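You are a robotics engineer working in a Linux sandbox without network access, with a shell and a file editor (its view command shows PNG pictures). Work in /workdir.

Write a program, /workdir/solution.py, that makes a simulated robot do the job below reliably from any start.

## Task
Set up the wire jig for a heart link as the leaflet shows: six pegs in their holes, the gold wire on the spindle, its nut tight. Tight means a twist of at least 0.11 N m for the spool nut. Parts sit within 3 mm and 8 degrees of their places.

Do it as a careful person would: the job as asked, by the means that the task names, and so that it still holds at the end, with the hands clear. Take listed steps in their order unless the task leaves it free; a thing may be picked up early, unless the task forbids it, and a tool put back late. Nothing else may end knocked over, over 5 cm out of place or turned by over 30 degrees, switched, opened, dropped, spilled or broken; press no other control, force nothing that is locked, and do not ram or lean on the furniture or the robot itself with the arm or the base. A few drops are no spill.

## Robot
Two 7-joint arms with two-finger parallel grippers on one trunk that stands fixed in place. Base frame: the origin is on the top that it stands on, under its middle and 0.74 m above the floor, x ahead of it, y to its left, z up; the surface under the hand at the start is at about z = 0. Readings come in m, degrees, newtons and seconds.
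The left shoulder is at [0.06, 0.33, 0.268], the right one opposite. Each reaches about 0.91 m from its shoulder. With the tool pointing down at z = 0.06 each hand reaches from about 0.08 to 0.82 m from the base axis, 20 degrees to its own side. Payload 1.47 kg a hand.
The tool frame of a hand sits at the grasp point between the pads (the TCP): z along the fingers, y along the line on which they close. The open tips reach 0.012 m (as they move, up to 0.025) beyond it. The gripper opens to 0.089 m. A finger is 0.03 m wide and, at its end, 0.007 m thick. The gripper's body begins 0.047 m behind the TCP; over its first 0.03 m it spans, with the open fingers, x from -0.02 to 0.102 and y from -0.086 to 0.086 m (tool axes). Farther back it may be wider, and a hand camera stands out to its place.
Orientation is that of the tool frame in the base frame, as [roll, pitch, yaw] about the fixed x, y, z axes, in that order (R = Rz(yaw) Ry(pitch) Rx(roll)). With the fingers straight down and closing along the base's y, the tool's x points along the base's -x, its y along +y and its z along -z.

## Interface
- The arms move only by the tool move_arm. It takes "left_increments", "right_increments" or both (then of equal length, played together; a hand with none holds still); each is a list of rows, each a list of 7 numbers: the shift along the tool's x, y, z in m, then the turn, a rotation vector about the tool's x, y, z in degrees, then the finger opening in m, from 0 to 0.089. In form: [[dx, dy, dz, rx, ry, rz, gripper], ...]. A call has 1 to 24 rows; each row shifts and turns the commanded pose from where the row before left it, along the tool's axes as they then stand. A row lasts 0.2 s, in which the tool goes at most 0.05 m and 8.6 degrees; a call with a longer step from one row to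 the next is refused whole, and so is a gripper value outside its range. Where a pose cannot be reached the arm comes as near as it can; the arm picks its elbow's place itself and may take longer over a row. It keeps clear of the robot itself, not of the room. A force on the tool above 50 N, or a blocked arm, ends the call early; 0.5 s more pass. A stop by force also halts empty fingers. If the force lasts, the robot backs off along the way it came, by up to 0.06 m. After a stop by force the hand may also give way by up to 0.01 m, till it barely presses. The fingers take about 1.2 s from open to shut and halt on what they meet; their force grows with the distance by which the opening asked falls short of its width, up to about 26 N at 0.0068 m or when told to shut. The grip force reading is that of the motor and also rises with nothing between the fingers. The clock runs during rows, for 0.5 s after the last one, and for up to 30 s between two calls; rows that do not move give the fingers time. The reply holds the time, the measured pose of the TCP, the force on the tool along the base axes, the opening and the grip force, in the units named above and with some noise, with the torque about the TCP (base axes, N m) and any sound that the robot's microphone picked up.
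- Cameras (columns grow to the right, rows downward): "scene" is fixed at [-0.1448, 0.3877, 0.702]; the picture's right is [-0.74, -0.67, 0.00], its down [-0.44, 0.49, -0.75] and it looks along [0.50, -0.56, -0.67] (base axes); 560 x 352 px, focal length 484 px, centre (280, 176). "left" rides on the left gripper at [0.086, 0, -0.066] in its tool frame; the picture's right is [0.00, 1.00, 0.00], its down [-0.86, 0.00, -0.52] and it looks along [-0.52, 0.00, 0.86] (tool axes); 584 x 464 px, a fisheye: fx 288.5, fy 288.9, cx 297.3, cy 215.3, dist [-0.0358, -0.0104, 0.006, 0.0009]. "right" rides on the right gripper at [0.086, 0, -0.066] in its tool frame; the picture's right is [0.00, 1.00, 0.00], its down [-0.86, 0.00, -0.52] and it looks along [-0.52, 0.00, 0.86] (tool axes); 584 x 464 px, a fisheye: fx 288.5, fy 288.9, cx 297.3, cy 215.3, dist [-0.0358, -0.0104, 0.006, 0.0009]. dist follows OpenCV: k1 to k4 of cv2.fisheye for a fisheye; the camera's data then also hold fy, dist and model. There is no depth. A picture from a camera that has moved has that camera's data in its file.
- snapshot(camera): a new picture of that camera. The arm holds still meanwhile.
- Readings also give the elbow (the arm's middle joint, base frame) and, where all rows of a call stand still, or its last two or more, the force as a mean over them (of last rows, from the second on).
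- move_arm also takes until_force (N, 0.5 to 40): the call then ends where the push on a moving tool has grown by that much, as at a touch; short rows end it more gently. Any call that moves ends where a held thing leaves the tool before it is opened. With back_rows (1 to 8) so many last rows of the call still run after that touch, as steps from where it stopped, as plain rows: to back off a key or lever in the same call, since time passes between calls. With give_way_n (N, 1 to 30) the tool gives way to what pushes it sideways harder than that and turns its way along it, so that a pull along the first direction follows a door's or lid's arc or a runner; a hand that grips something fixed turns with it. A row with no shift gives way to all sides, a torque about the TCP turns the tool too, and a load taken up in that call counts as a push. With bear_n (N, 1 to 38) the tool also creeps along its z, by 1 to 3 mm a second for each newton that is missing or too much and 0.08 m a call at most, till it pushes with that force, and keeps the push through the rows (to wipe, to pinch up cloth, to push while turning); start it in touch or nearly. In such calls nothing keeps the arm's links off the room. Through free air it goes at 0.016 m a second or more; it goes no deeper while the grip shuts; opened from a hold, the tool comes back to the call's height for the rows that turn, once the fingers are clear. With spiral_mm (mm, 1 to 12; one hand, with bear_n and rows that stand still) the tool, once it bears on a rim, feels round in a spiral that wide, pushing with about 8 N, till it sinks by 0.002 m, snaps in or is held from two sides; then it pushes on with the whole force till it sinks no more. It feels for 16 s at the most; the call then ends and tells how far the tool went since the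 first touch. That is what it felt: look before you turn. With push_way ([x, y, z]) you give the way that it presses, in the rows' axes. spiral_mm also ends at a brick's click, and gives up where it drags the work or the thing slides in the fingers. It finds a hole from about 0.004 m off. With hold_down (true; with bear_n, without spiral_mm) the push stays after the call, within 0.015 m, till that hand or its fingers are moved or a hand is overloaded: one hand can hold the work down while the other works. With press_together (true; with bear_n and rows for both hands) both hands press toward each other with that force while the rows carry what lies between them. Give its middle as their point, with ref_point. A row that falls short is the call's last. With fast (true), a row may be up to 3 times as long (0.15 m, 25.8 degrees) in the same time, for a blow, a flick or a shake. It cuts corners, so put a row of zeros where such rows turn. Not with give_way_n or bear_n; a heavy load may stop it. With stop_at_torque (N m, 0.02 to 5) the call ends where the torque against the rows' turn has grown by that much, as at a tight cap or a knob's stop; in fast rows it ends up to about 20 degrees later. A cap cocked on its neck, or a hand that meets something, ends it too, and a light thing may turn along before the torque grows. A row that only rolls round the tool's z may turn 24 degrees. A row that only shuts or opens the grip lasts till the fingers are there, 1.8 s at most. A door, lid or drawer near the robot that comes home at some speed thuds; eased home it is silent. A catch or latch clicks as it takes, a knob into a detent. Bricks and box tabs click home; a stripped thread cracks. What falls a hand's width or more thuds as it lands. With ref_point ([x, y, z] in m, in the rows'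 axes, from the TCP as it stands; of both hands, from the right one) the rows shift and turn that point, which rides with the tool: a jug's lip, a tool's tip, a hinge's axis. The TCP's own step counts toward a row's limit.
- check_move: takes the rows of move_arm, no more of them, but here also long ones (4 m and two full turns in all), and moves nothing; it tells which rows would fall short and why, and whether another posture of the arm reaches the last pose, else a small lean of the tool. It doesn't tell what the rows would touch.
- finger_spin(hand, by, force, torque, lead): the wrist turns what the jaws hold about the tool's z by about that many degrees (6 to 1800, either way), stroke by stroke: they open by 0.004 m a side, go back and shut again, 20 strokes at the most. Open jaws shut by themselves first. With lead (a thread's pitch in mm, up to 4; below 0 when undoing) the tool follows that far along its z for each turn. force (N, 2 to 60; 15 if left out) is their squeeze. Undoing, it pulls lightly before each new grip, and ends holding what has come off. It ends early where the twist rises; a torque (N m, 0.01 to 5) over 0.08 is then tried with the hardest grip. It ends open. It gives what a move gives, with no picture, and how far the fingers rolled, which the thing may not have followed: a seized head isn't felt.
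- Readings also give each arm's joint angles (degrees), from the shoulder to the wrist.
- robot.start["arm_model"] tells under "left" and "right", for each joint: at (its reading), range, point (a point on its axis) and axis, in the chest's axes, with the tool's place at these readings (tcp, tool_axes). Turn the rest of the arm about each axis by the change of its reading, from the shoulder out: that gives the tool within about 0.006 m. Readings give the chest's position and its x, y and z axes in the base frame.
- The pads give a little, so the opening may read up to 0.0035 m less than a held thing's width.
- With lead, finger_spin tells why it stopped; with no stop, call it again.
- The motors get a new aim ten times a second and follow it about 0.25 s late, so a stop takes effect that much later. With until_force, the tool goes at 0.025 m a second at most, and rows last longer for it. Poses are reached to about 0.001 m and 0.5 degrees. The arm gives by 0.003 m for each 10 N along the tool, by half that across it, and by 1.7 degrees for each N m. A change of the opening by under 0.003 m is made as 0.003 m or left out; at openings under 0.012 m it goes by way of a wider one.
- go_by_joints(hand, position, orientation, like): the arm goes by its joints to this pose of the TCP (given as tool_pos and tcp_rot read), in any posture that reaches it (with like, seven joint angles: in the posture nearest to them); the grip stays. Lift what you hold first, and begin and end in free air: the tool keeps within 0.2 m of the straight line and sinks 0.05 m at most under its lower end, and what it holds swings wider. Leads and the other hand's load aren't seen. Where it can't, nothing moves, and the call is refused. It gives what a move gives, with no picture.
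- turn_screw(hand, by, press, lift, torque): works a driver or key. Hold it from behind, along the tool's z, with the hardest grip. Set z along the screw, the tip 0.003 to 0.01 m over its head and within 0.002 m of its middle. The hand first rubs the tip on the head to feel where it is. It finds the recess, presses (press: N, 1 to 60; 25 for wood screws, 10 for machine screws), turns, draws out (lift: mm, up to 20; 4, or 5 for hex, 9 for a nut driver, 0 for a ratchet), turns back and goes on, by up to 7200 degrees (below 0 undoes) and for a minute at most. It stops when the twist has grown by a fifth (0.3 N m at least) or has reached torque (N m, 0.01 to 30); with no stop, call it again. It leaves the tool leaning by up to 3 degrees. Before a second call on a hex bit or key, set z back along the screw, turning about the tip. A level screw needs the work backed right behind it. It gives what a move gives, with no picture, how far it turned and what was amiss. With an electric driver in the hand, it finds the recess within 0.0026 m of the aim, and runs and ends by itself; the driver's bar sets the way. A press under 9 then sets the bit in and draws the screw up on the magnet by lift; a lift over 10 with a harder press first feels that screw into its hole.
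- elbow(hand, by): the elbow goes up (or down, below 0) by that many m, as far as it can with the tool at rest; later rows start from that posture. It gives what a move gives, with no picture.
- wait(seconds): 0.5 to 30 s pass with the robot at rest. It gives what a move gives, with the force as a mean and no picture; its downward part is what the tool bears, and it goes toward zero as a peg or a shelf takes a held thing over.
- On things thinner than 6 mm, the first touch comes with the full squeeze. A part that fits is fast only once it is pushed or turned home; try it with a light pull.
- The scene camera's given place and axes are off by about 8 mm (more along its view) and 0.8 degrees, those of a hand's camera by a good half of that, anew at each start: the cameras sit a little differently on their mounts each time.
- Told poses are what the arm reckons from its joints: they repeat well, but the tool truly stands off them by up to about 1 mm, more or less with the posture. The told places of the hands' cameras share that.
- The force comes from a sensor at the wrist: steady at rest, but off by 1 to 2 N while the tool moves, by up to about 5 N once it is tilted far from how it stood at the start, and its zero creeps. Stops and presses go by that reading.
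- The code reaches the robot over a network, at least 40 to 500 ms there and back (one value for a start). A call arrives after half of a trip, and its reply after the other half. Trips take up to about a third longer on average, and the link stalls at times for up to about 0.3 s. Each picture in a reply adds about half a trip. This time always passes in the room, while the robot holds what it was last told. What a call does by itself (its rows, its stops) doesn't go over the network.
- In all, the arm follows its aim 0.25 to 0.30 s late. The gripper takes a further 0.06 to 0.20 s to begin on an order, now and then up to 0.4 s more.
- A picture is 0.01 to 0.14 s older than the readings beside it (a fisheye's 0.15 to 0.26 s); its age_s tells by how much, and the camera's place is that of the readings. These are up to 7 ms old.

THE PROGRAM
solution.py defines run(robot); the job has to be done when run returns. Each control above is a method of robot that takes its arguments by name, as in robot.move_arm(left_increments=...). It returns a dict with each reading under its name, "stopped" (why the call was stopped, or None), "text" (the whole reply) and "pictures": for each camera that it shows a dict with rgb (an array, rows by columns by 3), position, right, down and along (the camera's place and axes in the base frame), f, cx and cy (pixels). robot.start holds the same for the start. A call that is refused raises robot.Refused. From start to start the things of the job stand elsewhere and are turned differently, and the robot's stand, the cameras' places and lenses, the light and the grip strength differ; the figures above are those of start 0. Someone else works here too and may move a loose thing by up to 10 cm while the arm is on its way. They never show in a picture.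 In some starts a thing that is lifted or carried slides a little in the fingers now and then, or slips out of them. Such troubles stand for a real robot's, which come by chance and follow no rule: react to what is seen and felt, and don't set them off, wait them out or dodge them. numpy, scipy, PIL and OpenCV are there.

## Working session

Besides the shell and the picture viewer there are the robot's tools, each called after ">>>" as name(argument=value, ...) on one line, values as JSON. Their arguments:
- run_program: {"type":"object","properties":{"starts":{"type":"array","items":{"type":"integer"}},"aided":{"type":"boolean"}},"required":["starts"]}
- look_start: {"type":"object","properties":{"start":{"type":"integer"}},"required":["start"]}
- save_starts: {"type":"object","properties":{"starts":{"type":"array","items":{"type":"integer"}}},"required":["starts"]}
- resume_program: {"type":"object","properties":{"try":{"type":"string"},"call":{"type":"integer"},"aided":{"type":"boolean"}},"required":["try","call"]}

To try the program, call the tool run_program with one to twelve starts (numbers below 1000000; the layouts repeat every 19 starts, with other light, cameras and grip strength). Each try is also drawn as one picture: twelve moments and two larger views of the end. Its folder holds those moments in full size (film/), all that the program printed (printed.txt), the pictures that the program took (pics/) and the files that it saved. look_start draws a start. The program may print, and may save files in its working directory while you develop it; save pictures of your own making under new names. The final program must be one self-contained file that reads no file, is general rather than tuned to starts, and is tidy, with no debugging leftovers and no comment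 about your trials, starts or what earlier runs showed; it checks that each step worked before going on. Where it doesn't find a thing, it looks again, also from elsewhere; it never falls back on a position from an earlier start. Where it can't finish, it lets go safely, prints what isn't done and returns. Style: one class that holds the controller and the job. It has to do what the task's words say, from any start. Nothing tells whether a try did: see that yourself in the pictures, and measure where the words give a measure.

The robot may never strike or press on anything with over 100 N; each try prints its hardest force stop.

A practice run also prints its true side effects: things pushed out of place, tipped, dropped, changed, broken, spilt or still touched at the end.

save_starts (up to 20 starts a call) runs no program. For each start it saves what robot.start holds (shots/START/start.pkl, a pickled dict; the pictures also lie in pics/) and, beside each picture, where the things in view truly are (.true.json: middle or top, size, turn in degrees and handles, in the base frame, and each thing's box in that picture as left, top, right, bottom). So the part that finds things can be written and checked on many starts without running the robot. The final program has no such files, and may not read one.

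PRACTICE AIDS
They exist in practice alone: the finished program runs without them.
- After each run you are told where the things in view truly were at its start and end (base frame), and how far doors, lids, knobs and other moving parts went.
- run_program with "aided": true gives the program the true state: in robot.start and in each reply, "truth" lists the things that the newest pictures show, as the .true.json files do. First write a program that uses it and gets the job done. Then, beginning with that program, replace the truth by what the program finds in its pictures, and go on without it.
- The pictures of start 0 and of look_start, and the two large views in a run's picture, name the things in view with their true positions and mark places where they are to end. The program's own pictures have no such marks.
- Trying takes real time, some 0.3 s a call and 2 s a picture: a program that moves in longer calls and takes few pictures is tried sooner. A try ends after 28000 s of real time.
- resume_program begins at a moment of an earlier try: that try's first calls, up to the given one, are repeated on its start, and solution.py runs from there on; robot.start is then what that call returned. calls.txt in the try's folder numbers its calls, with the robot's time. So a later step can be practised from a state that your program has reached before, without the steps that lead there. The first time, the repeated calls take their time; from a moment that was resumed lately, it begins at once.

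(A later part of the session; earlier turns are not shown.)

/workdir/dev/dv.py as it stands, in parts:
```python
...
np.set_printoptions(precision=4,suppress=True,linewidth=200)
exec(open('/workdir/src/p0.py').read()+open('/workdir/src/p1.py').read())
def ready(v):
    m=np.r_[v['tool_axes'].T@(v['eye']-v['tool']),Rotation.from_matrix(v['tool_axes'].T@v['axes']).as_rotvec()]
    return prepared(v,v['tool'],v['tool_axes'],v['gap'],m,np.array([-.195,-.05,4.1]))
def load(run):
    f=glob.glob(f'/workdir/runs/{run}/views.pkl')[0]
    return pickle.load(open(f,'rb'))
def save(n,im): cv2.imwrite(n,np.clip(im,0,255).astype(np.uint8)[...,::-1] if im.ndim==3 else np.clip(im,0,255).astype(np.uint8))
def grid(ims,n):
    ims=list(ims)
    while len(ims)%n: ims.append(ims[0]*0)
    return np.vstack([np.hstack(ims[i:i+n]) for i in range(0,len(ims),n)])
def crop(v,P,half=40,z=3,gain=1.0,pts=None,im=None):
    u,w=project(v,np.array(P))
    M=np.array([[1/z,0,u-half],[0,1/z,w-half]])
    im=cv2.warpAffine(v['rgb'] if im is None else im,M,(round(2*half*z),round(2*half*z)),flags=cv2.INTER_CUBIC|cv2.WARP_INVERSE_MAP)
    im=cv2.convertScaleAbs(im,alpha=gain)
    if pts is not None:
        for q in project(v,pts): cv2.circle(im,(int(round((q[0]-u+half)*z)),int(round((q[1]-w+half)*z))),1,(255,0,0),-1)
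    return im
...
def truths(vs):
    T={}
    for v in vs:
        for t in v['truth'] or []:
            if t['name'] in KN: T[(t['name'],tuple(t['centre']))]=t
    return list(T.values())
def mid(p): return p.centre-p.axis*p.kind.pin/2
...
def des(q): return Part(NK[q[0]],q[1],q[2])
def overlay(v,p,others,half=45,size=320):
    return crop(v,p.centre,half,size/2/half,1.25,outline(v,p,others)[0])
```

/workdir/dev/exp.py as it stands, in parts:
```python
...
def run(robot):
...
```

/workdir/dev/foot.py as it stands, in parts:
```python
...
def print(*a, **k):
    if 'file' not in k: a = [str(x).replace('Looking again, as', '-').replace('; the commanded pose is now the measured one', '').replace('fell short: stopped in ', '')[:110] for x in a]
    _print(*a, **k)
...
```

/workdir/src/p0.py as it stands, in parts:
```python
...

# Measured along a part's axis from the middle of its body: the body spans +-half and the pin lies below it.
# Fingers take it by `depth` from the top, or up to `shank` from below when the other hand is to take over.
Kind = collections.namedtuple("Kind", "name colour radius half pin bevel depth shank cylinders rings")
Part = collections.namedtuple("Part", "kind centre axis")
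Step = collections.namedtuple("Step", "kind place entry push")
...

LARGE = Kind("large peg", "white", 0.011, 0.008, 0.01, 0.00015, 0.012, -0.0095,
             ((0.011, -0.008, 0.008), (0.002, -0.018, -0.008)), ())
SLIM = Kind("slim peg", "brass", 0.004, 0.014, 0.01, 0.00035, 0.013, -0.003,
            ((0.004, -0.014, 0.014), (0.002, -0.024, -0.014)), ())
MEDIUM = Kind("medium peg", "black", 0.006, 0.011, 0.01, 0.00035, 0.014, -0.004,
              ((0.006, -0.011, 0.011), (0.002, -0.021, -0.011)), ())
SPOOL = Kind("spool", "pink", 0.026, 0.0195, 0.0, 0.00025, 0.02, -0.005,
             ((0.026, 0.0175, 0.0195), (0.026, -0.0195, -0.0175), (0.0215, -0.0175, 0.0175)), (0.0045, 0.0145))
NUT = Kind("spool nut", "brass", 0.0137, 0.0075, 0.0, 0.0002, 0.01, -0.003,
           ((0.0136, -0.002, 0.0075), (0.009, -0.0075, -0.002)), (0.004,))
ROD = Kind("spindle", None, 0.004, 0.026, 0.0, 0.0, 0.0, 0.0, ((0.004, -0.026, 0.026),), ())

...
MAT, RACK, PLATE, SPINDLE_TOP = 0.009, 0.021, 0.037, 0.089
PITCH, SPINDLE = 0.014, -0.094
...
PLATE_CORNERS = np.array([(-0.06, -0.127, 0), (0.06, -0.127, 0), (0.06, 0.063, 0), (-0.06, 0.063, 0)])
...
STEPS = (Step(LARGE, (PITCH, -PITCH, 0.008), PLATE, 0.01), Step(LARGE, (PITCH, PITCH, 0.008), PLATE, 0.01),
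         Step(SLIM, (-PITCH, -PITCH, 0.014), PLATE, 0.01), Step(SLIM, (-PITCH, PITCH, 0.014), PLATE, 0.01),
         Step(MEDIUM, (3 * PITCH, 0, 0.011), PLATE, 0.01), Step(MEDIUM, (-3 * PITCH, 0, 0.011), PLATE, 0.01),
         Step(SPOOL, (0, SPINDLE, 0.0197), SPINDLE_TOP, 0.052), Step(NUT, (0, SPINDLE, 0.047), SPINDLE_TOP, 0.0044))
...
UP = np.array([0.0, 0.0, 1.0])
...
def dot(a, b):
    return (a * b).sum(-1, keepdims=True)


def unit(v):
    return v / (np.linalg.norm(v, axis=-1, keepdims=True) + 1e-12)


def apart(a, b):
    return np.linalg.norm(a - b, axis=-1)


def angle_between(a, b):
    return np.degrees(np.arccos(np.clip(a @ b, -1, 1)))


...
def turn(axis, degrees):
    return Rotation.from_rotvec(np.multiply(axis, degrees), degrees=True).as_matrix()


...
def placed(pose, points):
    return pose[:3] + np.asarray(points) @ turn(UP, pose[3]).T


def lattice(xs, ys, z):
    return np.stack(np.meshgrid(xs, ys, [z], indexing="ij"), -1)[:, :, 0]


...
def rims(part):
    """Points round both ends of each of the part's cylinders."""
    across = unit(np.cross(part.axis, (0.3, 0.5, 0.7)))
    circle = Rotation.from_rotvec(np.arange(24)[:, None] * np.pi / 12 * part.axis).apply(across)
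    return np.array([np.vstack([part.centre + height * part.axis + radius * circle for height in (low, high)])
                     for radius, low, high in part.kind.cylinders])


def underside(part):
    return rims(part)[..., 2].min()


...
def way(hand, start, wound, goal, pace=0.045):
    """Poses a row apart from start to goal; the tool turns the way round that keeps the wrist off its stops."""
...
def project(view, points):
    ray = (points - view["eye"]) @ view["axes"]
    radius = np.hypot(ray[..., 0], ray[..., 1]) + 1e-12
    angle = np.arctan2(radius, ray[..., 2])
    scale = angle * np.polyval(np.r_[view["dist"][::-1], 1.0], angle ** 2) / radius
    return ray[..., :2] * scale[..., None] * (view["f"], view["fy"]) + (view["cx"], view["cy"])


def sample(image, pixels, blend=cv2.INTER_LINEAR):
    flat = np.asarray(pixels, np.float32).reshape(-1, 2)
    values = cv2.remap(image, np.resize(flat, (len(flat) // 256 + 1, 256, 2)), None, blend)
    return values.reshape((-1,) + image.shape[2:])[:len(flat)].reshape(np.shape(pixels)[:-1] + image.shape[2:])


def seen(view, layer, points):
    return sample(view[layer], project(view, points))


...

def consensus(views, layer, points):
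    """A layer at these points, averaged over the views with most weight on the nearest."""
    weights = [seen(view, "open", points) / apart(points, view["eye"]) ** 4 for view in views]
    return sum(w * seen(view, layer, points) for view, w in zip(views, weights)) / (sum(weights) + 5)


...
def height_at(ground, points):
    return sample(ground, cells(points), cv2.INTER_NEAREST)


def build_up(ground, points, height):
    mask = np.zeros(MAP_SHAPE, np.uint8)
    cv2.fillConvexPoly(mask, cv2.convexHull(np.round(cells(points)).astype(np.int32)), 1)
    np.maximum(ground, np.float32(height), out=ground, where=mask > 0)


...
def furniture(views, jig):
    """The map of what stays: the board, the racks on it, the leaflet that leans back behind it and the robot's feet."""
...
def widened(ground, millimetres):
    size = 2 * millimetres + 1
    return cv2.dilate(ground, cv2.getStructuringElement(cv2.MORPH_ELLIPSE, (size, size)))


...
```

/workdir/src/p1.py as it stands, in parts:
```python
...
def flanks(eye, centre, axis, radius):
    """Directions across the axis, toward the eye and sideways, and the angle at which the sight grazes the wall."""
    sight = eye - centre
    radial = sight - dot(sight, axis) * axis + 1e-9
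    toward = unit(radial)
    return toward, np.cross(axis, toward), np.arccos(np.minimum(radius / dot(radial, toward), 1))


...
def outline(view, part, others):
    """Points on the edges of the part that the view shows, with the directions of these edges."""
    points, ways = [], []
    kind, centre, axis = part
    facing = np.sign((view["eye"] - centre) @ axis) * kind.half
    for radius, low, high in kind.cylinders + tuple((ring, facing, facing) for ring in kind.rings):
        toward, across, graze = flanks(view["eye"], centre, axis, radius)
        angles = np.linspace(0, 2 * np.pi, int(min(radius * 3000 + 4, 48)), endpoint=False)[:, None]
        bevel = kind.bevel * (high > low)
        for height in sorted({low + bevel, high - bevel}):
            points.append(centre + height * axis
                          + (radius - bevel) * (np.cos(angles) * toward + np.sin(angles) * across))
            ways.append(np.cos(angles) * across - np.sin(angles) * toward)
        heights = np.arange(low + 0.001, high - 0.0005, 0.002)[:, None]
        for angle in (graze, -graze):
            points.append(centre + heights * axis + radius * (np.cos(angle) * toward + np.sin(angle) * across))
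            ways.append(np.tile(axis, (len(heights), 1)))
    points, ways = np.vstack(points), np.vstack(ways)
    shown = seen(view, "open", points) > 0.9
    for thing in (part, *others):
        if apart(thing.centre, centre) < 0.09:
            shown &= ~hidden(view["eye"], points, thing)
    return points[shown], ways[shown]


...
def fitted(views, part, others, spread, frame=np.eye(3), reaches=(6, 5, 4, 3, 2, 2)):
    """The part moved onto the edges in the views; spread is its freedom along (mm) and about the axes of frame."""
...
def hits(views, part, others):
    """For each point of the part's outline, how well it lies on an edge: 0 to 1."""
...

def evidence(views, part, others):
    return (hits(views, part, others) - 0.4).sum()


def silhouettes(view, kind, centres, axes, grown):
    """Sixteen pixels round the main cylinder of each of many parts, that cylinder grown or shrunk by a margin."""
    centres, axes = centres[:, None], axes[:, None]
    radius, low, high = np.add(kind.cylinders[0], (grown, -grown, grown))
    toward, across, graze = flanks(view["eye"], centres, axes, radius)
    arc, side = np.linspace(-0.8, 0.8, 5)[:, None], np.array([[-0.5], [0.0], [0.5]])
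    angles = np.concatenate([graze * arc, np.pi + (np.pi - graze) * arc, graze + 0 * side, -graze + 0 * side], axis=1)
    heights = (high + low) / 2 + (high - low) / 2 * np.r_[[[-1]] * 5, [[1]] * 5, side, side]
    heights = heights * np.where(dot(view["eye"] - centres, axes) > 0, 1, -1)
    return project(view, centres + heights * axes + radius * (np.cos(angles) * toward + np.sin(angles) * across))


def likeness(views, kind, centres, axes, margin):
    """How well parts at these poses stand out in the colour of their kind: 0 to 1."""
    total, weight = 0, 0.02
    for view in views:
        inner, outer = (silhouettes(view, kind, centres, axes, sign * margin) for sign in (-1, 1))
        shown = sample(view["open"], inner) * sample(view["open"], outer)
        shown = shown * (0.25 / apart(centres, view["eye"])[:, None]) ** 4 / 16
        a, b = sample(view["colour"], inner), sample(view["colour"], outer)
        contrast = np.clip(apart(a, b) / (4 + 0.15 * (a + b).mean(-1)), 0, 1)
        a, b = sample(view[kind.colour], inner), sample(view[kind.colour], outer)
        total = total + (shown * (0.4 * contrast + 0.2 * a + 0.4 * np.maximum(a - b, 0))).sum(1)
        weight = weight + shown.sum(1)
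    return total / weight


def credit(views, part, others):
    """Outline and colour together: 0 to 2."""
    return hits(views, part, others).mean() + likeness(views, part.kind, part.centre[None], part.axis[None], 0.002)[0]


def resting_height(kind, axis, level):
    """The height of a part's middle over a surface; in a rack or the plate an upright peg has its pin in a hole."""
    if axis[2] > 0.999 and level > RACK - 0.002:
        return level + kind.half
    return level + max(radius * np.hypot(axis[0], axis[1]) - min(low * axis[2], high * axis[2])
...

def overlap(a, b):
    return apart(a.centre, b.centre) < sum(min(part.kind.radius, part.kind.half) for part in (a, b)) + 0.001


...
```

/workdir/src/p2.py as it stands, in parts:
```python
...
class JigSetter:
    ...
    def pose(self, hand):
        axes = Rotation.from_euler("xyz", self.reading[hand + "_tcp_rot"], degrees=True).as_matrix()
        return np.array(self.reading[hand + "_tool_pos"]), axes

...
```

View /workdir/a.png

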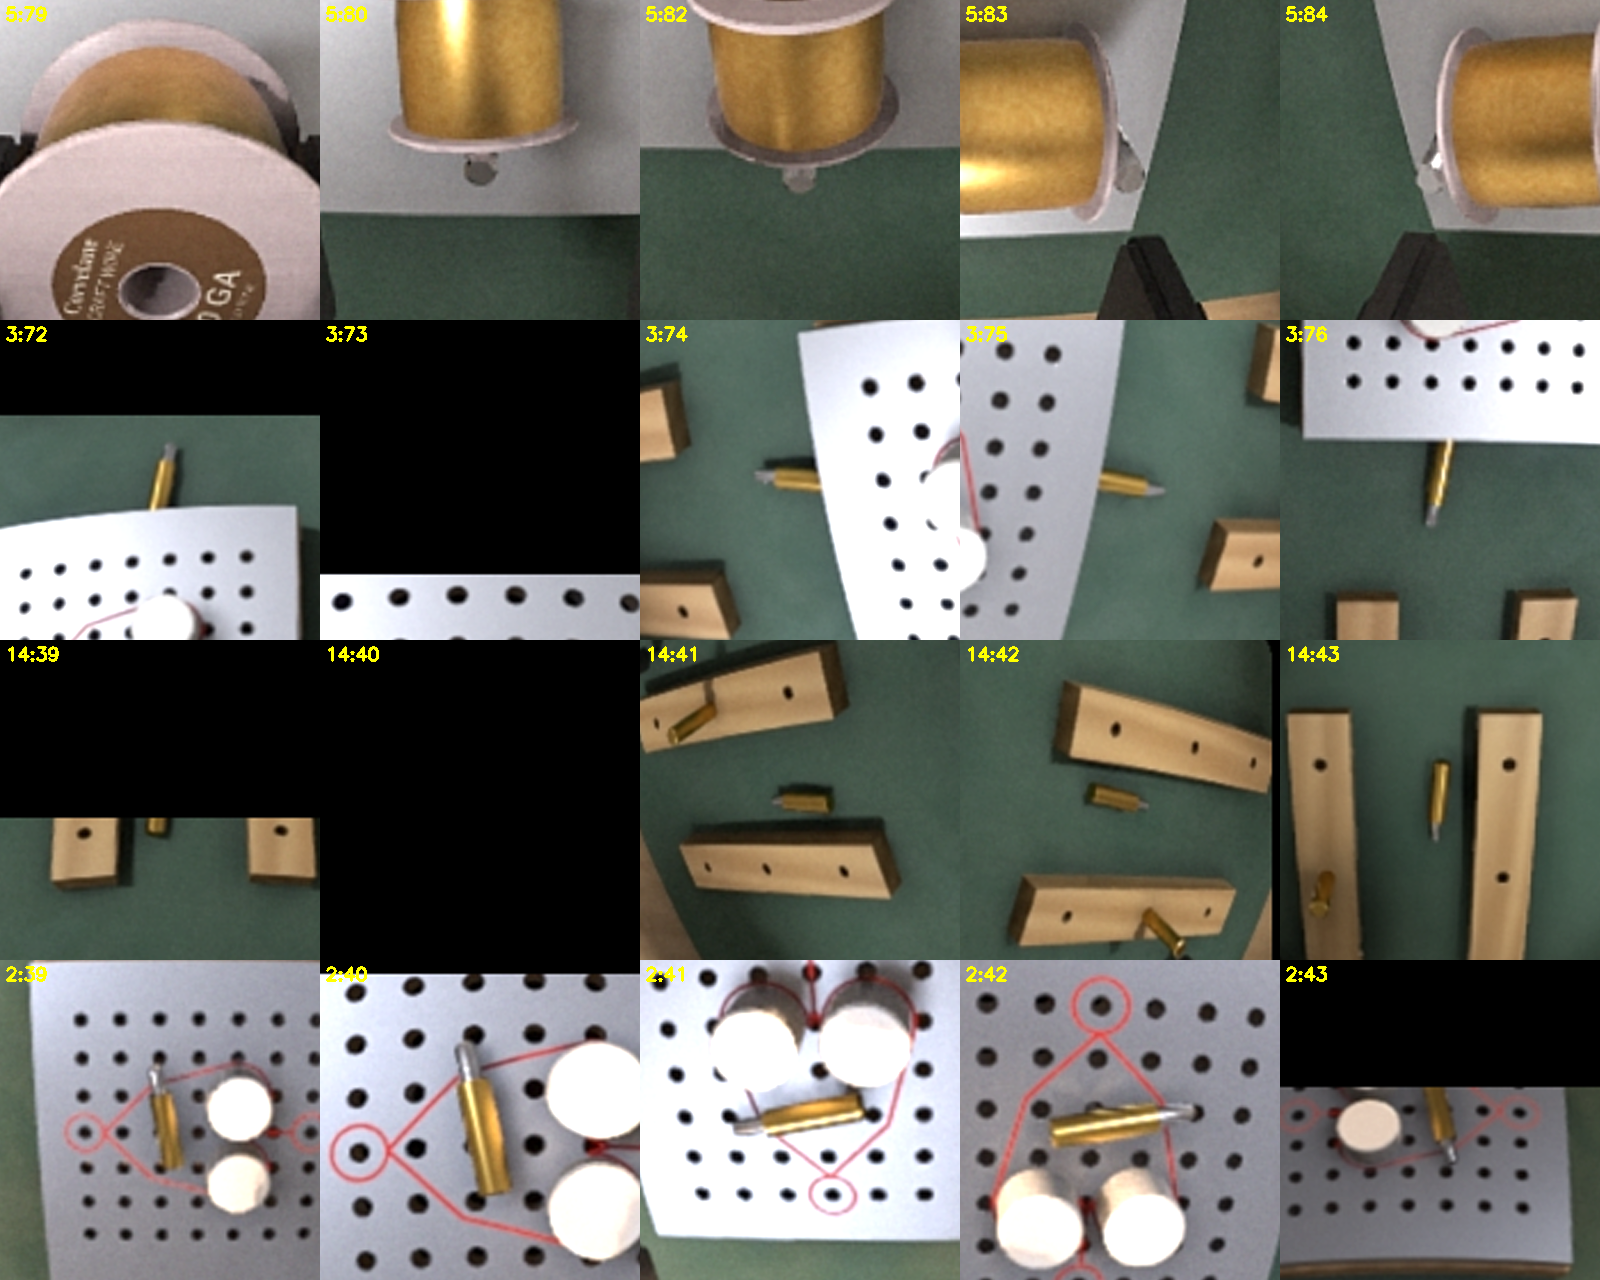

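```bash
cd /workdir && cp -r src src_v1 && cat dev/mkbench.py dev/t_bench.py dev/t_sur.py
```

```text
from dv import *
NK={k.name:k for k in KN.values()}
cases=[]
for run in sorted(glob.glob('/workdir/runs/01[0-9]_*')):
    run=run.split('/')[-1]; vs=load(run); fl=None
    for i,v in enumerate(vs[:-1]):
        if 'look_down_on' in v['tag'] and vs[i+1]['tag'].endswith('pick_up/look_from') and v['truth']:
            j=max(n for n in range(i) if 'survey/sweep' in vs[n]['tag'] or 'survey/<listcomp>' in vs[n]['tag'])
            if fl is None or fl[0]!=j:
                V=[ready(w) for w in vs[j-5:j+1]]; g,_=furniture(V,v['jig']); build_up(g,placed(v['jig'],PLATE_CORNERS),PLATE); fl=(j,(g*1000).round().clip(0,255).astype(np.uint8))
            w=vs[i+1]; aim=w['tool']+w['tool_axes'][:,2]*.065
            L=[Part(NK[n],c,a) for n,c,a in v['loose']]; p=min(L,key=lambda p:apart(p.centre[:2],aim[:2]))
            ts=[t for t in w['truth'] if KN.get(t['name']) is p.kind]
            t=min(ts,key=lambda t:apart(p.centre,np.array(t['centre']))) if ts else None
            others=[q for q in L if q is not p]+[Part(STEPS[s].kind,placed(v['jig'],STEPS[s].place),UP) for s in v['done']]
            ser=lambda q:(q.kind.name,q.centre,q.axis)
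            cases.append(dict(name=f'{run}:{i}',views=[v,w],prior=ser(p),others=[ser(q) for q in others],truth=t,floor=fl[1]))
pickle.dump(cases,open('bench.pkl','wb')); print(len(cases))
from dv import *
ims=[];bad=0;E=[];t0=time.time()
for c in pickle.load(open("bench.pkl","rb")):
    if len(sys.argv)>1 and not any(a in c["name"] for a in sys.argv[1:]): continue
    V=[ready(v) for v in c['views']]; p=des(c['prior']); O=[des(q) for q in c['others']]; t=c['truth']; g=c['floor'].astype('f')/1000
    q=posed(V,p.kind,p.centre,g,O); e=(mid(q)-t['centre'])*1e3
    if np.linalg.norm(e)>2.5 or abs(tilt(q)-t['tilt'])>6:
        r=settled(V,Part(p.kind,np.array(t['centre'])+UP*p.kind.pin/2,UP) if t['tilt']==0 else p,O,[MAT,RACK,PLATE])
        print(c['name'],p.kind.name,e.round(1),round(tilt(q)),t['tilt'],'ev %.1f true %.1f'%(evidence(V,q,O),evidence(V,r,O)),'cr %.2f true %.2f'%(credit(V,q,O),credit(V,r,O)),len(hits(V,q,O)),len(hits(V,r,O)),((mid(r)-t['centre'])*1e3).round(1))
        ims+=[overlay(v,x,O,55 if p.kind is SPOOL else 35,240) for x in (q,r) for v in V]
    else: E.append(e)
print(len(E),np.std(E,axis=0),time.time()-t0)
if ims: save('/workdir/a.png',grid(ims,8))
from dv import *
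ims=[]
for r in RUNS:
    vs=load(r); T=truths(vs); V=[ready(v) for v in vs if v['tag']=='survey']
    b=[t for v in vs for t in v['truth'] if t['name']=='work board'][0]['centre']
    t0=time.time()
    jig=[p for p in map(spot_jig,V[2:3]+V[5:]) if p is not None][0]
    g,foot=furniture(V,jig); build_up(g,placed(jig,PLATE_CORNERS),PLATE)
    ims.append(cv2.resize(np.clip(g*5000,0,255),None,fx=.35,fy=.35))
    pts=lattice(np.arange(.06,foot+.08,.003),np.arange(-.6,.6,.003),0.).reshape(-1,3); pts=pts[height_at(widened(g,8),pts)<.05]
    print(r,'foot %.3f'%(foot-b[0]),'%.1fs'%(time.time()-t0)); others=[]
    for n,cnt in (('jig spool',1),('spool nut',1),('large peg',2),('medium peg',2),('slim peg',2)):
        out=[];k=KN[n]
        P=search(V,k,g,pts,others,cnt+1)
        for p in P:
            W=sorted([v for v in V if seen(v,'open',p.centre[None])[0]>0],key=lambda v:apart(v['eye'],p.centre))[:3]
            t=min([t for t in T if t['name']==n],key=lambda t:np.linalg.norm(t['centre']-mid(p))); e=np.linalg.norm(t['centre']-mid(p))*1e3
            out.append(('OK(%.0f t%d/%d'%(e,round(tilt(p)),t['tilt']) if e<12 else 'x(%d,%d,%d'%tuple((mid(p)-[b[0],b[1],0])*1e3))+' %.2f)'%(credit(W,p,others)))
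        others+=P[:cnt]
        print('  ',n[:7],' '.join(out),end='')
    print('\n%.1fs'%(time.time()-t0))
save('/workdir/a.png',grid(ims,3))
```

```bash
cd /workdir && python3 - <<'E'
import re
p=open('src/p0.py').read()
p=p.replace('''# Measured along a part's axis from the middle of its body: the body spans +-half and the pin lies below it.
# Fingers take it by `depth` from the top, or up to `shank` from below when the other hand is to take over.
Kind = collections.namedtuple("Kind", "name colour radius half pin bevel depth shank cylinders rings")''','''# Measured along a part's axis from the middle of its body: the body spans +-half and the pin lies below it.
# Fingers take it by `depth` from the top, or up to `shank` from below when the other hand is to take over.
# Cylinders are (radius, from, to); the colours are those of the first ones.
Kind = collections.namedtuple("Kind", "name colours radius half pin bevel depth shank cylinders rings")''')
p=p.replace('"large peg", "white"','"large peg", ("white",)').replace('"slim peg", "brass"','"slim peg", ("brass",)').replace('"medium peg", "black"','"medium peg", ("black",)').replace('"spool", "pink"','"spool", ("pink", "brass")').replace('"spool nut", "brass"','"spool nut", ("brass",)').replace('"spindle", None','"spindle", ()')
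p=p.replace('((0.026, 0.0175, 0.0195), (0.026, -0.0195, -0.0175), (0.0215, -0.0175, 0.0175))','((0.026, 0.0175, 0.0195), (0.0215, -0.0175, 0.0175), (0.026, -0.0195, -0.0175))')
p=p.replace('''def consensus(views, layer, points):
    """A layer at these points, averaged over the views with most weight on the nearest."""
    weights = [seen(view, "open", points) / apart(points, view["eye"]) ** 4 for view in views]''','''def in_sight(view, points):
    """Whether the view shows these points, with neither the gripper nor the furniture in the way."""
    shown = seen(view, "open", points)
    if "floor" in view:
        sight = unit(view["eye"] - points)
        for distance in (0.001, 0.004, 0.009, 0.016, 0.025, 0.036):
            along = points + distance * sight
            shown = shown * (height_at(view["floor"], along) < along[..., 2] + 0.001)
    return shown


def consensus(views, layer, points):
    """A layer at these points, averaged over the views with most weight on the nearest."""
    weights = [in_sight(view, points) / apart(points, view["eye"]) ** 4 for view in views]''')
open('src/p0.py','w').write(p)
p=open('src/p1.py').read()
p=p.replace('shown = seen(view, "open", points) > 0.9\n    for thing','shown = in_sight(view, points) > 0.9\n    for thing')
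a=p.index('def evidence('); b=p.index('def overlap(')
p=p[:a]+'''def evidence(views, part, others):
    return (hits(views, part, others) - 0.4).sum()


def silhouettes(view, cylinder, centres, axes, grown):
    """Sixteen pixels round this cylinder of each of many parts, with the cylinder grown or shrunk by a margin."""
    centres, axes = centres[:, None], axes[:, None]
    radius, low, high = np.add(cylinder, (grown, -grown, grown))
    toward, across, graze = flanks(view["eye"], centres, axes, radius)
    arc, side = np.linspace(-0.8, 0.8, 5)[:, None], np.array([[-0.5], [0.0], [0.5]])
    angles = np.concatenate([graze * arc, np.pi + (np.pi - graze) * arc, graze + 0 * side, -graze + 0 * side], axis=1)
    heights = (high + low) / 2 + (high - low) / 2 * np.r_[[[-1]] * 5, [[1]] * 5, side, side]
    heights = heights * np.where(dot(view["eye"] - centres, axes) > 0, 1, -1)
    return project(view, centres + heights * axes + radius * (np.cos(angles) * toward + np.sin(angles) * across))


def likeness(views, kind, centres, axes, margin):
    """How well parts at these poses stand out in the colours of their kind: 0 to 1."""
    total, weight = np.zeros((2, len(kind.colours), len(centres))) + [[[0]], [[0.02]]]
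    for view, (k, colour) in itertools.product(views, enumerate(kind.colours)):
        inner, outer = (silhouettes(view, kind.cylinders[k], centres, axes, sign * margin) for sign in (-1, 1))
        nearness = in_sight(view, centres) * (0.25 / apart(centres, view["eye"])) ** 4 / 16
        shown = sample(view["open"], inner) * sample(view["open"], outer) * nearness[:, None]
        a, b = sample(view["colour"], inner), sample(view["colour"], outer)
        contrast = np.clip(apart(a, b) / (4 + 0.15 * (a + b).mean(-1)), 0, 1)
        a, b = sample(view[colour], inner), sample(view[colour], outer)
        total[k] += (shown * (0.4 * contrast + 0.2 * a + 0.4 * np.maximum(a - b, 0))).sum(1)
        weight[k] += shown.sum(1)
    return (total / weight).max(0)


def credit(views, part, others):
    """Outline and colour together: 0 to 2."""
    return hits(views, part, others).mean() + likeness(views, part.kind, part.centre[None], part.axis[None], 0.002)[0]


def resting_height(kind, axis, level):
    """The height of a part's middle over a surface; in a rack or the plate an upright peg has its pin in a hole."""
    standing = max(radius * np.hypot(axis[0], axis[1]) - min(low * axis[2], high * axis[2])
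                   for radius, low, high in kind.cylinders)
    return level + np.where((axis[2] > 0.999) & (level > RACK - 0.002), kind.half, standing)


def seeds(views, kind, ground, points, count):
    """Rough poses over these points where something of the kind's colour and size stands out most."""
    places, axes, found = [], [], []
    levels = height_at(ground, points)
    for axis in (UP, -UP, *turn(UP, 0)[:2], *turn(UP, 45)[:2]):
        centres = points + UP * resting_height(kind, axis, levels)[:, None]
        face = int(kind is SPOOL and not axis[2])
        middles = centres + axis * np.mean(kind.cylinders[face][1:])
        centres = centres[np.maximum(*(consensus(views, kind.colours[face], middles + (0, y * kind.radius, 0))
                                       for y in (0, 0.7))) > 0.35]
        places.append(centres)
        axes.append(np.tile(axis, (len(centres), 1)))
    places, axes = np.vstack(places), np.vstack(axes)
    merit = likeness(views, kind, places, axes, min(0.6 * kind.radius, 0.004))
    while len(found) < count and merit.max(initial=0) > 0.35:
        found.append(Part(kind, places[merit.argmax()], axes[merit.argmax()]))
        merit[apart(places[:, :2], found[-1].centre[:2]) < kind.radius + kind.half + 0.002] = 0
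    return found


def settled(views, part, others, levels):
    """The part fitted onto one of the levels; where it is nearly upright or level, it is made exactly so."""
    tilt = angle_between(part.axis * np.sign(part.axis[2]), UP)
    if 7 < tilt < 82:
        return fitted(views, part, others, (10, 10, 0.6, 10, 10, 10), reaches=(4, 3, 2, 2))
    axis = unit(part.axis * ((0, 0, 1) if tilt < 45 else (1, 1, 0)))
    height = min(resting_height(part.kind, axis, levels), key=lambda z: abs(z - part.centre[2]))
    centre = np.r_[part.centre[:2], height if abs(height - part.centre[2]) < 0.004 else part.centre[2]]
    return fitted(views, Part(part.kind, centre, axis), others, (10, 10, 0.1, 0.001, 0.001, 10))


def plausibility(views, part, others, levels):
    """The evidence for a pose, with each view allowed its own small error, less what is odd about the pose."""
    total = sum(evidence([view], fitted([view], part, others, (0.2, 0.2, 0.01, 0.01, 0.01, 0.01), reaches=(2,)), others)
                for view in views)
    floating = abs(part.centre[2] - resting_height(part.kind, part.axis, levels)).min()
    oddness = 0 if part.axis[2] > 0.999 else 3 if abs(part.axis[2]) < 0.01 else 5 if part.axis[2] < -0.999 else 7
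    return total - oddness - 1500 * max(floating - 0.0015, 0)


def posed(views, guess, ground, others, trust=0):
    """The pose near the guess that explains the views best: upright, on its head, lying or leaning."""
    kind, seed, _ = guess
    leaning = [turn(UP, yaw) @ turn([0, 1, 0], tilt) @ UP for tilt, step in ((20, 60), (45, 30), (68, 24))
               for yaw in range(0, 360, step)]
    attitudes = [UP, -UP] + [turn(UP, yaw)[0] for yaw in range(0, 180, 15)] + leaning
    span = np.linspace(-1, 1, 5) * (kind.radius + 0.006)
    levels = np.unique(height_at(ground, seed + lattice(span, span, 0.0)).round(3))[:3]
    axes = np.repeat(attitudes, len(levels), axis=0)
    heights = np.concatenate([resting_height(kind, axis, levels) for axis in attitudes])
    sight = seed - views[0]["eye"]
    centres = seed + (heights[:, None] - seed[2]) / sight[2] * sight
    steps = lattice((-1, 0, 1), (-1, 0, 1), 0.0).reshape(-1, 3)
    for size in max(kind.radius, 0.008) * np.array([0.45, 0.35, 0.22, 0.12]):
        trials = centres[:, None] + size * steps
        merit = likeness(views, kind, trials.reshape(-1, 3), np.repeat(axes, len(steps), axis=0),
                         min(size, 0.6 * kind.radius)).reshape(len(axes), -1)
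        centres = trials[np.arange(len(axes)), merit.argmax(1)]
    options = [guess] + [Part(kind, centres[k], axes[k]) for k in np.flatnonzero(abs(axes[:, 2]) == 1)]
    ranked = np.argsort(-merit.max(1))
    for k in dict.fromkeys([*ranked[axes[ranked, 2] == 0][:2], *ranked[:3]]):
        options += [fitted(views, Part(kind, centres[k], axis), others, (10, 10, 1, 12, 12, 12))
                    for axis in (axes[k], -axes[k])]
    options = [settled(views, option, others, levels) for option in options]
    scores = [plausibility(views, option, others, levels) for option in options]
    scores[0] += trust
    best = options[np.argmax(scores)]
    return best._replace(axis=-best.axis) if kind is SPOOL and best.axis[2] < 0 else best


def overlap(a, b):
    return apart(a.centre, b.centre) < sum(min(part.kind.radius, part.kind.half) for part in (a, b)) + 0.001


def search(views, kind, ground, points, others, count):
    """So many candidates for a part of this kind over these points, with their credit, the most certain first."""
    found = []
    for seed in seeds(views, kind, ground, points, count):
        showing = [view for view in views if in_sight(view, seed.centre[None])[0] > 0]
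        nearest = sorted(showing, key=lambda view: apart(view["eye"], seed.centre))[:3]
        if nearest:
            part = posed(nearest, seed, ground, others)
            found.append((credit(nearest, part, others), part))
    kept = []
    for value, part in sorted(found, key=lambda entry: -entry[0]):
        if not any(overlap(part, other) for other in (*others, *(other for _, other in kept))):
            kept.append((value, part))
    return kept
'''
open('src/p1.py','w').write(p)
E
cat > dev/t_bench.py <<'E'
from dv import *
ims=[];bad=0;E=[];t0=time.time();trust=float(sys.argv[1]); marg=[]
for c in pickle.load(open("/workdir/dev/bench.pkl","rb")):
    if len(sys.argv)>2 and not any(a in c["name"] for a in sys.argv[2:]): continue
    p=des(c['prior']); O=[des(q) for q in c['others']]; t=c['truth']; g=c['floor'].astype('f')/1000
    V=[dict(ready(v),floor=g) for v in c['views']]
    if trust<0: p=p._replace(axis=np.array([1.,0,0]),centre=p.centre+[.002,-.002,0])
    q=posed(V,p,g,O,max(trust,0)); e=(mid(q)-t['centre'])*1e3
    if np.linalg.norm(e)>2.5 or abs(tilt(q)-t['tilt'])>6:
        L=np.array([MAT,RACK,PLATE])
        r=settled(V,Part(p.kind,np.array(t['centre'])+UP*p.kind.pin/2,UP) if t['tilt']==0 else des(c['prior']),O,L)
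        print(c['name'],p.kind.name,e.round(1),round(tilt(q)),t['tilt'],'pl %.1f true %.1f'%(plausibility(V,q,O,L),plausibility(V,r,O,L)),'cr %.2f true %.2f'%(credit(V,q,O),credit(V,r,O)),len(hits(V,q,O)),len(hits(V,r,O)),((mid(r)-t['centre'])*1e3).round(1))
        ims+=[overlay(v,x,O,55 if p.kind is SPOOL else 35,200) for x in (q,r) for v in V]
    else: E.append(e)
print(len(E),np.std(E,axis=0),time.time()-t0)
if ims: save('/workdir/a.png',grid(ims,8))
E
cd dev; (python3 t_bench.py -1 > o1.txt &  python3 t_bench.py 4 > o2.txt; wait); cat o1.txt o2.txt
```

```text
010_start1:84 medium peg [2.6 5.6 0.8] 25 0 pl 16.6 true 11.0 cr 1.46 true 1.43 107 100 [ 0.2 -0.4  0. ]
010_start2:73 slim peg [ -81.7 -302.7  -26.5] 90 0 pl 15.4 true -0.8 cr 1.38 true 0.00 105 1 [0. 0. 0.]
010_start2:113 slim peg [ -82.2 -302.1  -33. ] 90 0 pl 13.8 true -0.8 cr 1.34 true 0.00 84 1 [0. 0. 0.]
011_start0:57 large peg [ 0.4 -0.4  1.8] 53 46 pl 50.4 true 52.2 cr 1.78 true 1.79 146 146 [ 0.4 -0.3  1.3]
011_start4:56 slim peg [ 1.2 -0.3 10. ] 180 0 pl 17.6 true -3.1 cr 1.52 true 1.34 147 101 [ 0.7  0.8 -0. ]
67 [0.4805 0.4065 0.1947] 52.71710991859436
010_start2:73 slim peg [ -81.7 -303.3  -33. ] 90 0 pl 10.6 true -0.8 cr 1.34 true 0.00 69 1 [0. 0. 0.]
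010_start2:113 slim peg [ -87.7 -300.7  -33. ] 90 0 pl 8.0 true -0.8 cr 1.30 true 0.00 78 1 [0. 0. 0.]
011_start14:49 slim peg [0.7 0.7 8.4] 8 0 pl 15.8 true 6.9 cr 1.49 true 1.47 110 98 [ 1.1  0.7 -0. ]
011_start4:56 slim peg [ 1.2 -0.2 10. ] 180 0 pl 16.8 true -3.1 cr 1.50 true 1.34 147 101 [ 0.7  0.8 -0. ]
68 [0.4668 0.3947 0.2522] 54.556889057159424
```

View /workdir/a.png

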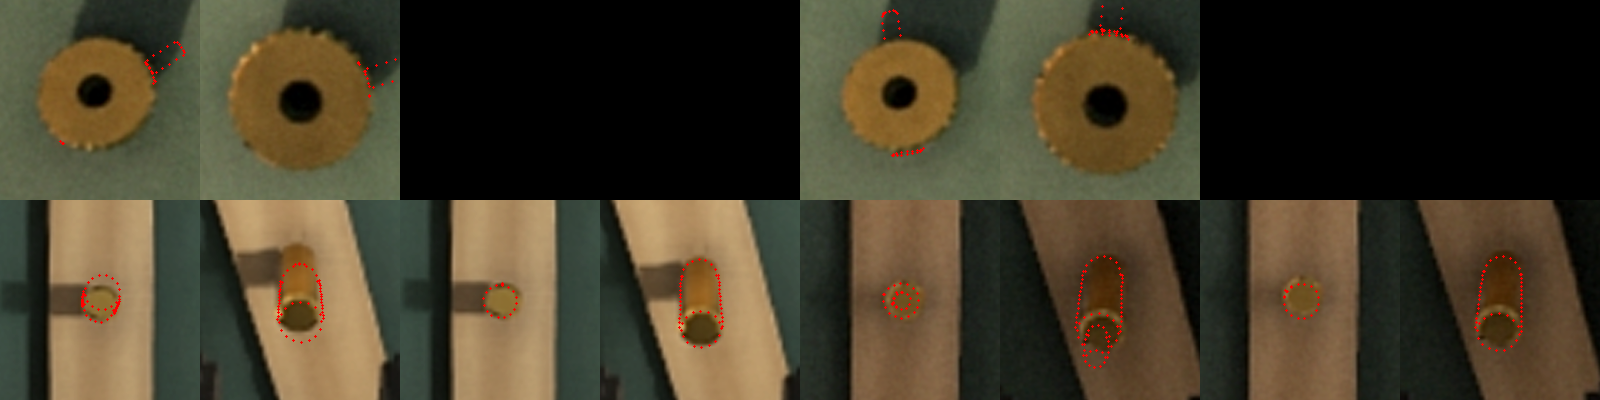

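```bash
cd /workdir && python3 - <<'E'
p=open('src/p1.py').read()
a=p.index('def plausibility('); b=p.index('def posed(')
p=p[:a]+'''def oddness(part, ground, levels):
    """How unlikely a part is to rest so: afloat, on a narrow head, or leaning with nothing to lean on."""
    kind, centre, axis = part
    span, tilt = np.linspace(-1, 1, 7) * (kind.radius + kind.half), angle_between(axis, UP)
    propped = height_at(ground, centre + lattice(span, span, 0.0)).max() > underside(part) + 0.005
    if tilt < 1 or abs(tilt - 90) < 1:
        cost = tilt / 30
    elif tilt > 179:
        cost = 5 + 10 * max(kind.half / kind.radius - 1, 0)
    else:
        cost = 4 if kind is LARGE and 40 < tilt < 56 else 9 if propped else 25
    return cost + 1500 * max(abs(centre[2] - resting_height(kind, axis, levels)).min() - 0.0015, 0)


def loose_evidence(views, part, others):
    """The evidence for a pose when each view is allowed its own small error."""
    return sum(evidence([view], fitted([view], part, others, (0.2, 0.2, 0.01, 0.01, 0.01, 0.01), reaches=(2,)), others)
               for view in views)


'''+p[b:]
p=p.replace("scores = [plausibility(views, option, others, levels) for option in options]","scores = [loose_evidence(views, option, others) - oddness(option, ground, levels) for option in options]")
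a=p.index('def overlap('); b=p.index('def search(')
p=p[:a]+'''def overlap(a, b):
    """Whether two parts would take up the same room."""
    def enters(one, other):
        margin, offset = 0.6 * min(one.kind.radius, one.kind.half), one.centre - other.centre
        return (abs(offset @ other.axis) < other.kind.half + margin
                and np.linalg.norm(np.cross(offset, other.axis)) < other.kind.radius + margin)
    return enters(a, b) or enters(b, a)


'''+p[b:]
open('src/p1.py','w').write(p)
s=open('dev/t_bench.py').read().replace("plausibility(V,q,O,L),plausibility(V,r,O,L)","loose_evidence(V,q,O)-oddness(q,g,L),loose_evidence(V,r,O)-oddness(r,g,L)")
open('dev/t_bench.py','w').write(s)
E
cat > dev/t_sur.py <<'E'
from dv import *
# t_sur.py run[:k] ...  replays each survey (or the k-th) of a run
def surveys(vs):
    out=[];cur=[]
    for i,v in enumerate(vs):
        if 'survey' in v['tag'] and 'find_jig' not in v['tag']: cur.append(i)
        elif cur and 'survey' not in v['tag'] or cur and 'find_jig' in v['tag']: out.append(cur);cur=[]
    return out+[cur]*bool(cur)
if __name__=='__main__':
  ims=[]
  for a in sys.argv[1:]:
    r=a.split(':')[0]; vs=load(r)
    for n,idx in enumerate(surveys(vs)):
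        if ':' in a and str(n) not in a.split(':')[1].split(','): continue
        t0=time.time(); V=[ready(vs[i]) for i in idx]; T=truths([vs[i] for i in idx]); last=vs[idx[-1]]; jig=last['jig']
        fl,foot=furniture(V,jig); build_up(fl,placed(jig,PLATE_CORNERS),PLATE); V=[dict(v,floor=fl) for v in V]
        others=[Part(ROD,placed(jig,(0,SPINDLE,ROD.half)),UP)]+[Part(STEPS[s].kind,placed(jig,STEPS[s].place),UP) for s in last['done']]
        g=fl.copy()
        for p in others[1:]:
            for rim in rims(p): build_up(g,rim,rim[:,2].max())
        pts=lattice(np.arange(.06,foot+.08,.003),np.arange(-.6,.6,.003),0.).reshape(-1,3); pts=pts[height_at(widened(fl,8),pts)<.05]
        print(r,n,idx[0],len(V),end=' ')
        for name,k in (('jig spool',SPOOL),('spool nut',NUT),('large peg',LARGE),('medium peg',MEDIUM),('slim peg',SLIM)):
            cnt=sum(s.kind is k and i not in last['done'] for i,s in enumerate(STEPS))
            if not cnt: continue
            P=search(V,k,g,pts,others,cnt+4); out=[]
            for j,(cr,p) in enumerate(P[:cnt+1]):
                t=min([t for t in T if t['name']==name] or [dict(centre=[9,9,9])],key=lambda t:np.linalg.norm(t['centre']-mid(p))); e=np.linalg.norm(t['centre']-mid(p))*1e3
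                good=e<3.5 and abs(tilt(p)-t['tilt'])<9
                out.append('%.2f'%cr if good else '(e%.0f t%d/%d %.2f)'%(e,round(tilt(p)),t['tilt'],cr) if e<14 else ('X' if j<cnt else 'x')+'%.2f'%cr+(str((p.centre*1e3).round().astype(int).tolist()) if j<cnt or cr>1.15 else ''))
            others+=[p for cr,p in P[:cnt] if cr>1.2]
            print('|',k.name[:2]+k.name[-1],' '.join(out),end=' ')
        print('%.0fs'%(time.time()-t0),flush=True)
E
cd dev; (python3 t_bench.py -1 > o1.txt; python3 t_sur.py 011_start{0,3,4} >> o1.txt) &  python3 t_sur.py 011_start{5,7,8,11,14} 010_start{1,2} > o2.txt; wait; cat o1.txt o2.txt
```

```text
Still running in the background as job /tmp/bash_jobs.1000/6c9b4b9ca919 (pid 3713).
```

```bash
cat /tmp/bash_jobs.1000/6c9b4b9ca919/stdout | cut -c1-220; cat /tmp/bash_jobs.1000/6c9b4b9ca919/stderr | tail
```

```text
010_start2:73 slim peg [ -81.7 -302.7  -26.5] 90 0 pl 15.4 true -0.8 cr 1.38 true 0.00 105 1 [0. 0. 0.]
010_start2:113 slim peg [ -82.2 -302.1  -33. ] 90 0 pl 13.8 true -0.8 cr 1.34 true 0.00 84 1 [0. 0. 0.]
011_start0:57 large peg [ 0.4 -0.4  1.8] 53 46 pl 53.4 true 55.2 cr 1.78 true 1.79 146 146 [ 0.4 -0.3  1.3]
69 [0.4825 0.4092 0.1921] 46.6644926071167
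011_start0 0 13 9 | spl 1.76 x0.70 | spt 1.40 x0.86 | lag 1.79 1.70 x1.11 | meg 1.64 1.49 x0.75 | slg 1.83 1.71 46s
011_start0 1 48 9 | spl 1.73 x0.66 | spt 1.41 x1.00 | lag 1.80 x1.14 | meg 1.55 1.52 x0.75 | slg 1.83 1.68 47s
011_start0 2 86 15 | spl 1.80 x0.78 | spt 1.46 x0.76 | meg 1.57 1.54 x0.54 | slg X1.37[144, -334, 4] 1.35 47s
011_start0 3 105 9 | spl 1.76 x0.68 | spt 1.42 x0.55 | meg 1.58 1.52 x0.66 | slg 1.27 36s
011_start3 0 13 9 | spl 1.76 x0.82 | spt (e3 t10/0 1.54) x0.91 | lag 1.81 1.81 x1.20[462, 162, 45] | meg 1.52 1.45 x1.13 | slg 1.79 1.68 x1.12 42s
011_start3 1 46 9 | spl 1.75 x0.81 | spt 1.43 x0.97 | lag 1.85 x1.26[462, 161, 45] | meg 1.56 1.38 x0.80 | slg 1.70 1.66 x1.10 41s
011_start3 2 73 15 | spl 1.84 x0.83 | spt 1.47 x0.67 | meg 1.64 1.47 x0.83 | slg X1.04[241, -287, 33] 0.98 39s
011_start3 3 89 9 | spl 1.82 x0.67 | spt 1.47 x0.71 | meg 1.60 1.41 x0.76 | slg (e13 t60/90 0.88) 26s
011_start4 0 13 9 | spl 1.84 x0.73 | spt 1.45 x0.97 | lag 1.81 1.72 x1.29[461, 188, 44] | meg 1.56 1.47 x1.03 | slg 1.68 1.64 x1.09 51s
011_start4 1 47 9 | spl 1.85 x0.54 | spt 1.52 x0.86 | meg 1.57 1.42 x1.09 | slg 1.70 35s
011_start5 0 13 9 | spl 1.87 x0.81 | spt 1.50 x0.91 | lag 1.87 1.82 x1.20[516, -295, 25] | meg 1.47 1.45 x0.93 | slg 1.67 1.63 48s
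011_start5 1 51 9 | spl 1.87 x0.97 | spt 1.43 | meg 1.53 1.51 x1.00 28s
011_start5 2 82 15 | spl 1.62 x0.69 | spt 1.59 25s
011_start5 3 98 9 | spl 1.66 x0.74 | spt 1.50 21s
011_start7 0 13 9 | spl 1.81 x0.75 | spt 1.62 x1.02 | lag 1.92 1.71 x1.29[466, -179, 37] | meg 1.75 1.68 x1.01 | slg 1.79 1.69 x0.93 49s
011_start7 1 33 9 | spl 1.79 x0.78 | spt 1.63 x0.97 | lag 1.73 x1.25[472, 216, 31] | meg 1.73 1.73 x0.93 | slg 1.82 1.70 49s
011_start7 2 96 15 | spt 1.69 13s
011_start8 0 13 9 | spl 1.82 x0.78 | spt 1.61 x0.99 | lag 1.73 1.73 x1.25[460, -365, 45] | meg 1.52 1.42 x0.91 | slg 1.84 1.71 43s
011_start8 1 33 9 | spl 1.82 x0.86 | spt 1.65 x0.97 | lag 1.74 x1.25[467, 35, 30] | meg 1.50 1.41 x0.83 | slg 1.83 1.76 41s
011_start11 0 13 9 | spl 1.75 x0.72 | spt 1.43 x0.88 | lag 1.86 1.70 x1.22[115, -320, 14] | meg 1.75 1.60 x1.03 | slg 1.74 1.72 39s
011_start11 1 26 9 | spl 1.76 x0.67 | spt 1.46 x0.90 | lag 1.82 1.72 x1.15 | meg 1.70 1.61 x1.02 | slg 1.74 1.72 40s
011_start11 2 50 15 | spl 1.75 x0.66 | spt 1.52 x0.90 | lag 1.74 x1.13 | meg 1.69 1.66 x1.00 | slg 1.74 1.70 61s
011_start11 3 71 9 | spl 1.77 x0.79 | spt 1.42 x0.90 | lag 1.85 x1.25[115, -321, 14] | meg 1.72 1.59 x1.02 | slg 1.78 1.77 48s
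011_start14 0 13 9 | spl 1.81 x0.86 | spt 1.69 x0.91 | lag 1.87 1.73 x1.10 | meg 1.58 1.41 x0.75 | slg 1.58 1.56 50s
011_start14 1 40 9 | spl 1.76 x0.82 | spt 1.62 x0.96 | meg 1.60 1.47 x0.79 | slg 1.67 1.39 36s
011_start14 2 60 15 | spl 1.71 x1.04 | spt 1.66 x0.90 | meg 1.60 1.35 x1.12 | slg 1.26 51s
010_start1 0 13 9 | spl 1.84 x0.86 | spt 1.61 x0.96 | lag 1.91 1.83 x1.25[512, 125, 24] | meg 1.58 1.54 x1.06 | slg 1.75 1.66 x1.23[265, -312, 33] 44s
010_start1 1 26 9 | spl 1.85 x0.89 | spt 1.67 x0.92 | lag 1.93 1.81 x1.27[114, -321, 14] | meg 1.60 1.48 x0.99 | slg 1.72 1.70 x1.25[265, -311, 33] 44s
010_start1 2 60 15 | spl 1.84 x1.07 | spt 1.69 x0.95 | meg 1.61 1.46 x0.94 | slg 1.48 x1.14 38s
010_start2 0 13 9 | spl 1.67 x0.93 | spt 1.57 x1.06 | lag 1.84 1.62 x1.16[495, 55, 50] | meg 1.56 1.36 x0.96 | slg 1.83 1.66 x1.08 41s
010_start2 1 40 9 | spl 1.65 x0.66 | spt 1.59 x0.96 | meg 1.52 1.40 x0.79 | slg 1.79 1.48 x1.13 31s
010_start2 2 58 15 | spl 1.56 x0.88 | spt 1.62 | meg 1.74 1.67 x0.79 | slg 1.42 x1.28[245, -422, 33] 46s
010_start2 3 76 9 | spl 1.66 x0.93 | spt 1.57 x0.00 | meg 1.58 1.40 x1.03 | slg 1.42 x1.15[245, -422, 33] 31s
010_start2 4 87 9 | spl 1.65 x0.93 | spt 1.57 x0.00 | meg 1.53 1.33 x0.68 | slg 1.41 26s
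010_start2 5 98 15 | spl 1.54 x1.03 | spt (e3 t16/0 1.73) | meg 1.71 1.68 x0.85 | slg 1.44 x1.26[244, -422, 33] 35s
```

```bash
cd /workdir/dev && cat > t1.py <<'E'
from t_sur import *
vs=load('011_start3'); idx=surveys(vs)[2]; V=[ready(vs[i]) for i in idx]; jig=vs[idx[-1]]['jig']
fl,foot=furniture(V,jig); build_up(fl,placed(jig,PLATE_CORNERS),PLATE); V=[dict(v,floor=fl) for v in V]
c=np.array([.291,.087,.013]); W=sorted([v for v in V if in_sight(v,c[None])[0]>0],key=lambda v:apart(v['eye'],c))[:4]
p=settled(W[:3],Part(SLIM,c-[0,.005,0],unit(np.array([.2,-1,0]))),[],np.array([MAT])); print(p[1:],credit(W[:3],p,[]))
ims=[]
for v in W:
    print(v['eye'],hits([v],p,[]).mean(),likeness([v],SLIM,p.centre[None],p.axis[None],.002))
    ims+=[overlay(v,p,[],35,280)]
for v in W: ims+=[np.dstack([crop(v,p.centre,35,4,255,im=v['brass'])]*3)]
save('../a.png',grid(ims,4))
pts=lattice(np.arange(.25,.33,.003),np.arange(.05,.12,.003),0.).reshape(-1,3)
for s in seeds(V,SLIM,fl,pts,3): print(s[1:],likeness(V,SLIM,s.centre[None],s.axis[None],.0024)); q=posed(W[:3],s,fl,[]); print(q[1:],credit(W[:3],q,[]))
E
python3 t1.py
```

```text
(array([0.2915, 0.081 , 0.013 ]), array([-0.0436, -0.999 ,  0.    ])) 1.0255378407957059
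[ 0.3659 -0.0299  0.2023] 0.47637024216650214 [0.4914]
[ 0.2039 -0.0244  0.2026] 0.31505320472349546 [0.5208]
[0.2935 0.1043 0.2722] 0.5729452819868025 [0.609]
[0.2956 0.0412 0.275 ] 0.5146929524238728 [0.5433]
(array([0.292, 0.083, 0.023]), array([-0., -0., -1.])) [0.5934]
(array([0.2917, 0.0811, 0.0171]), array([-0.1017, -0.9808,  0.1661])) 1.11185685971169
```

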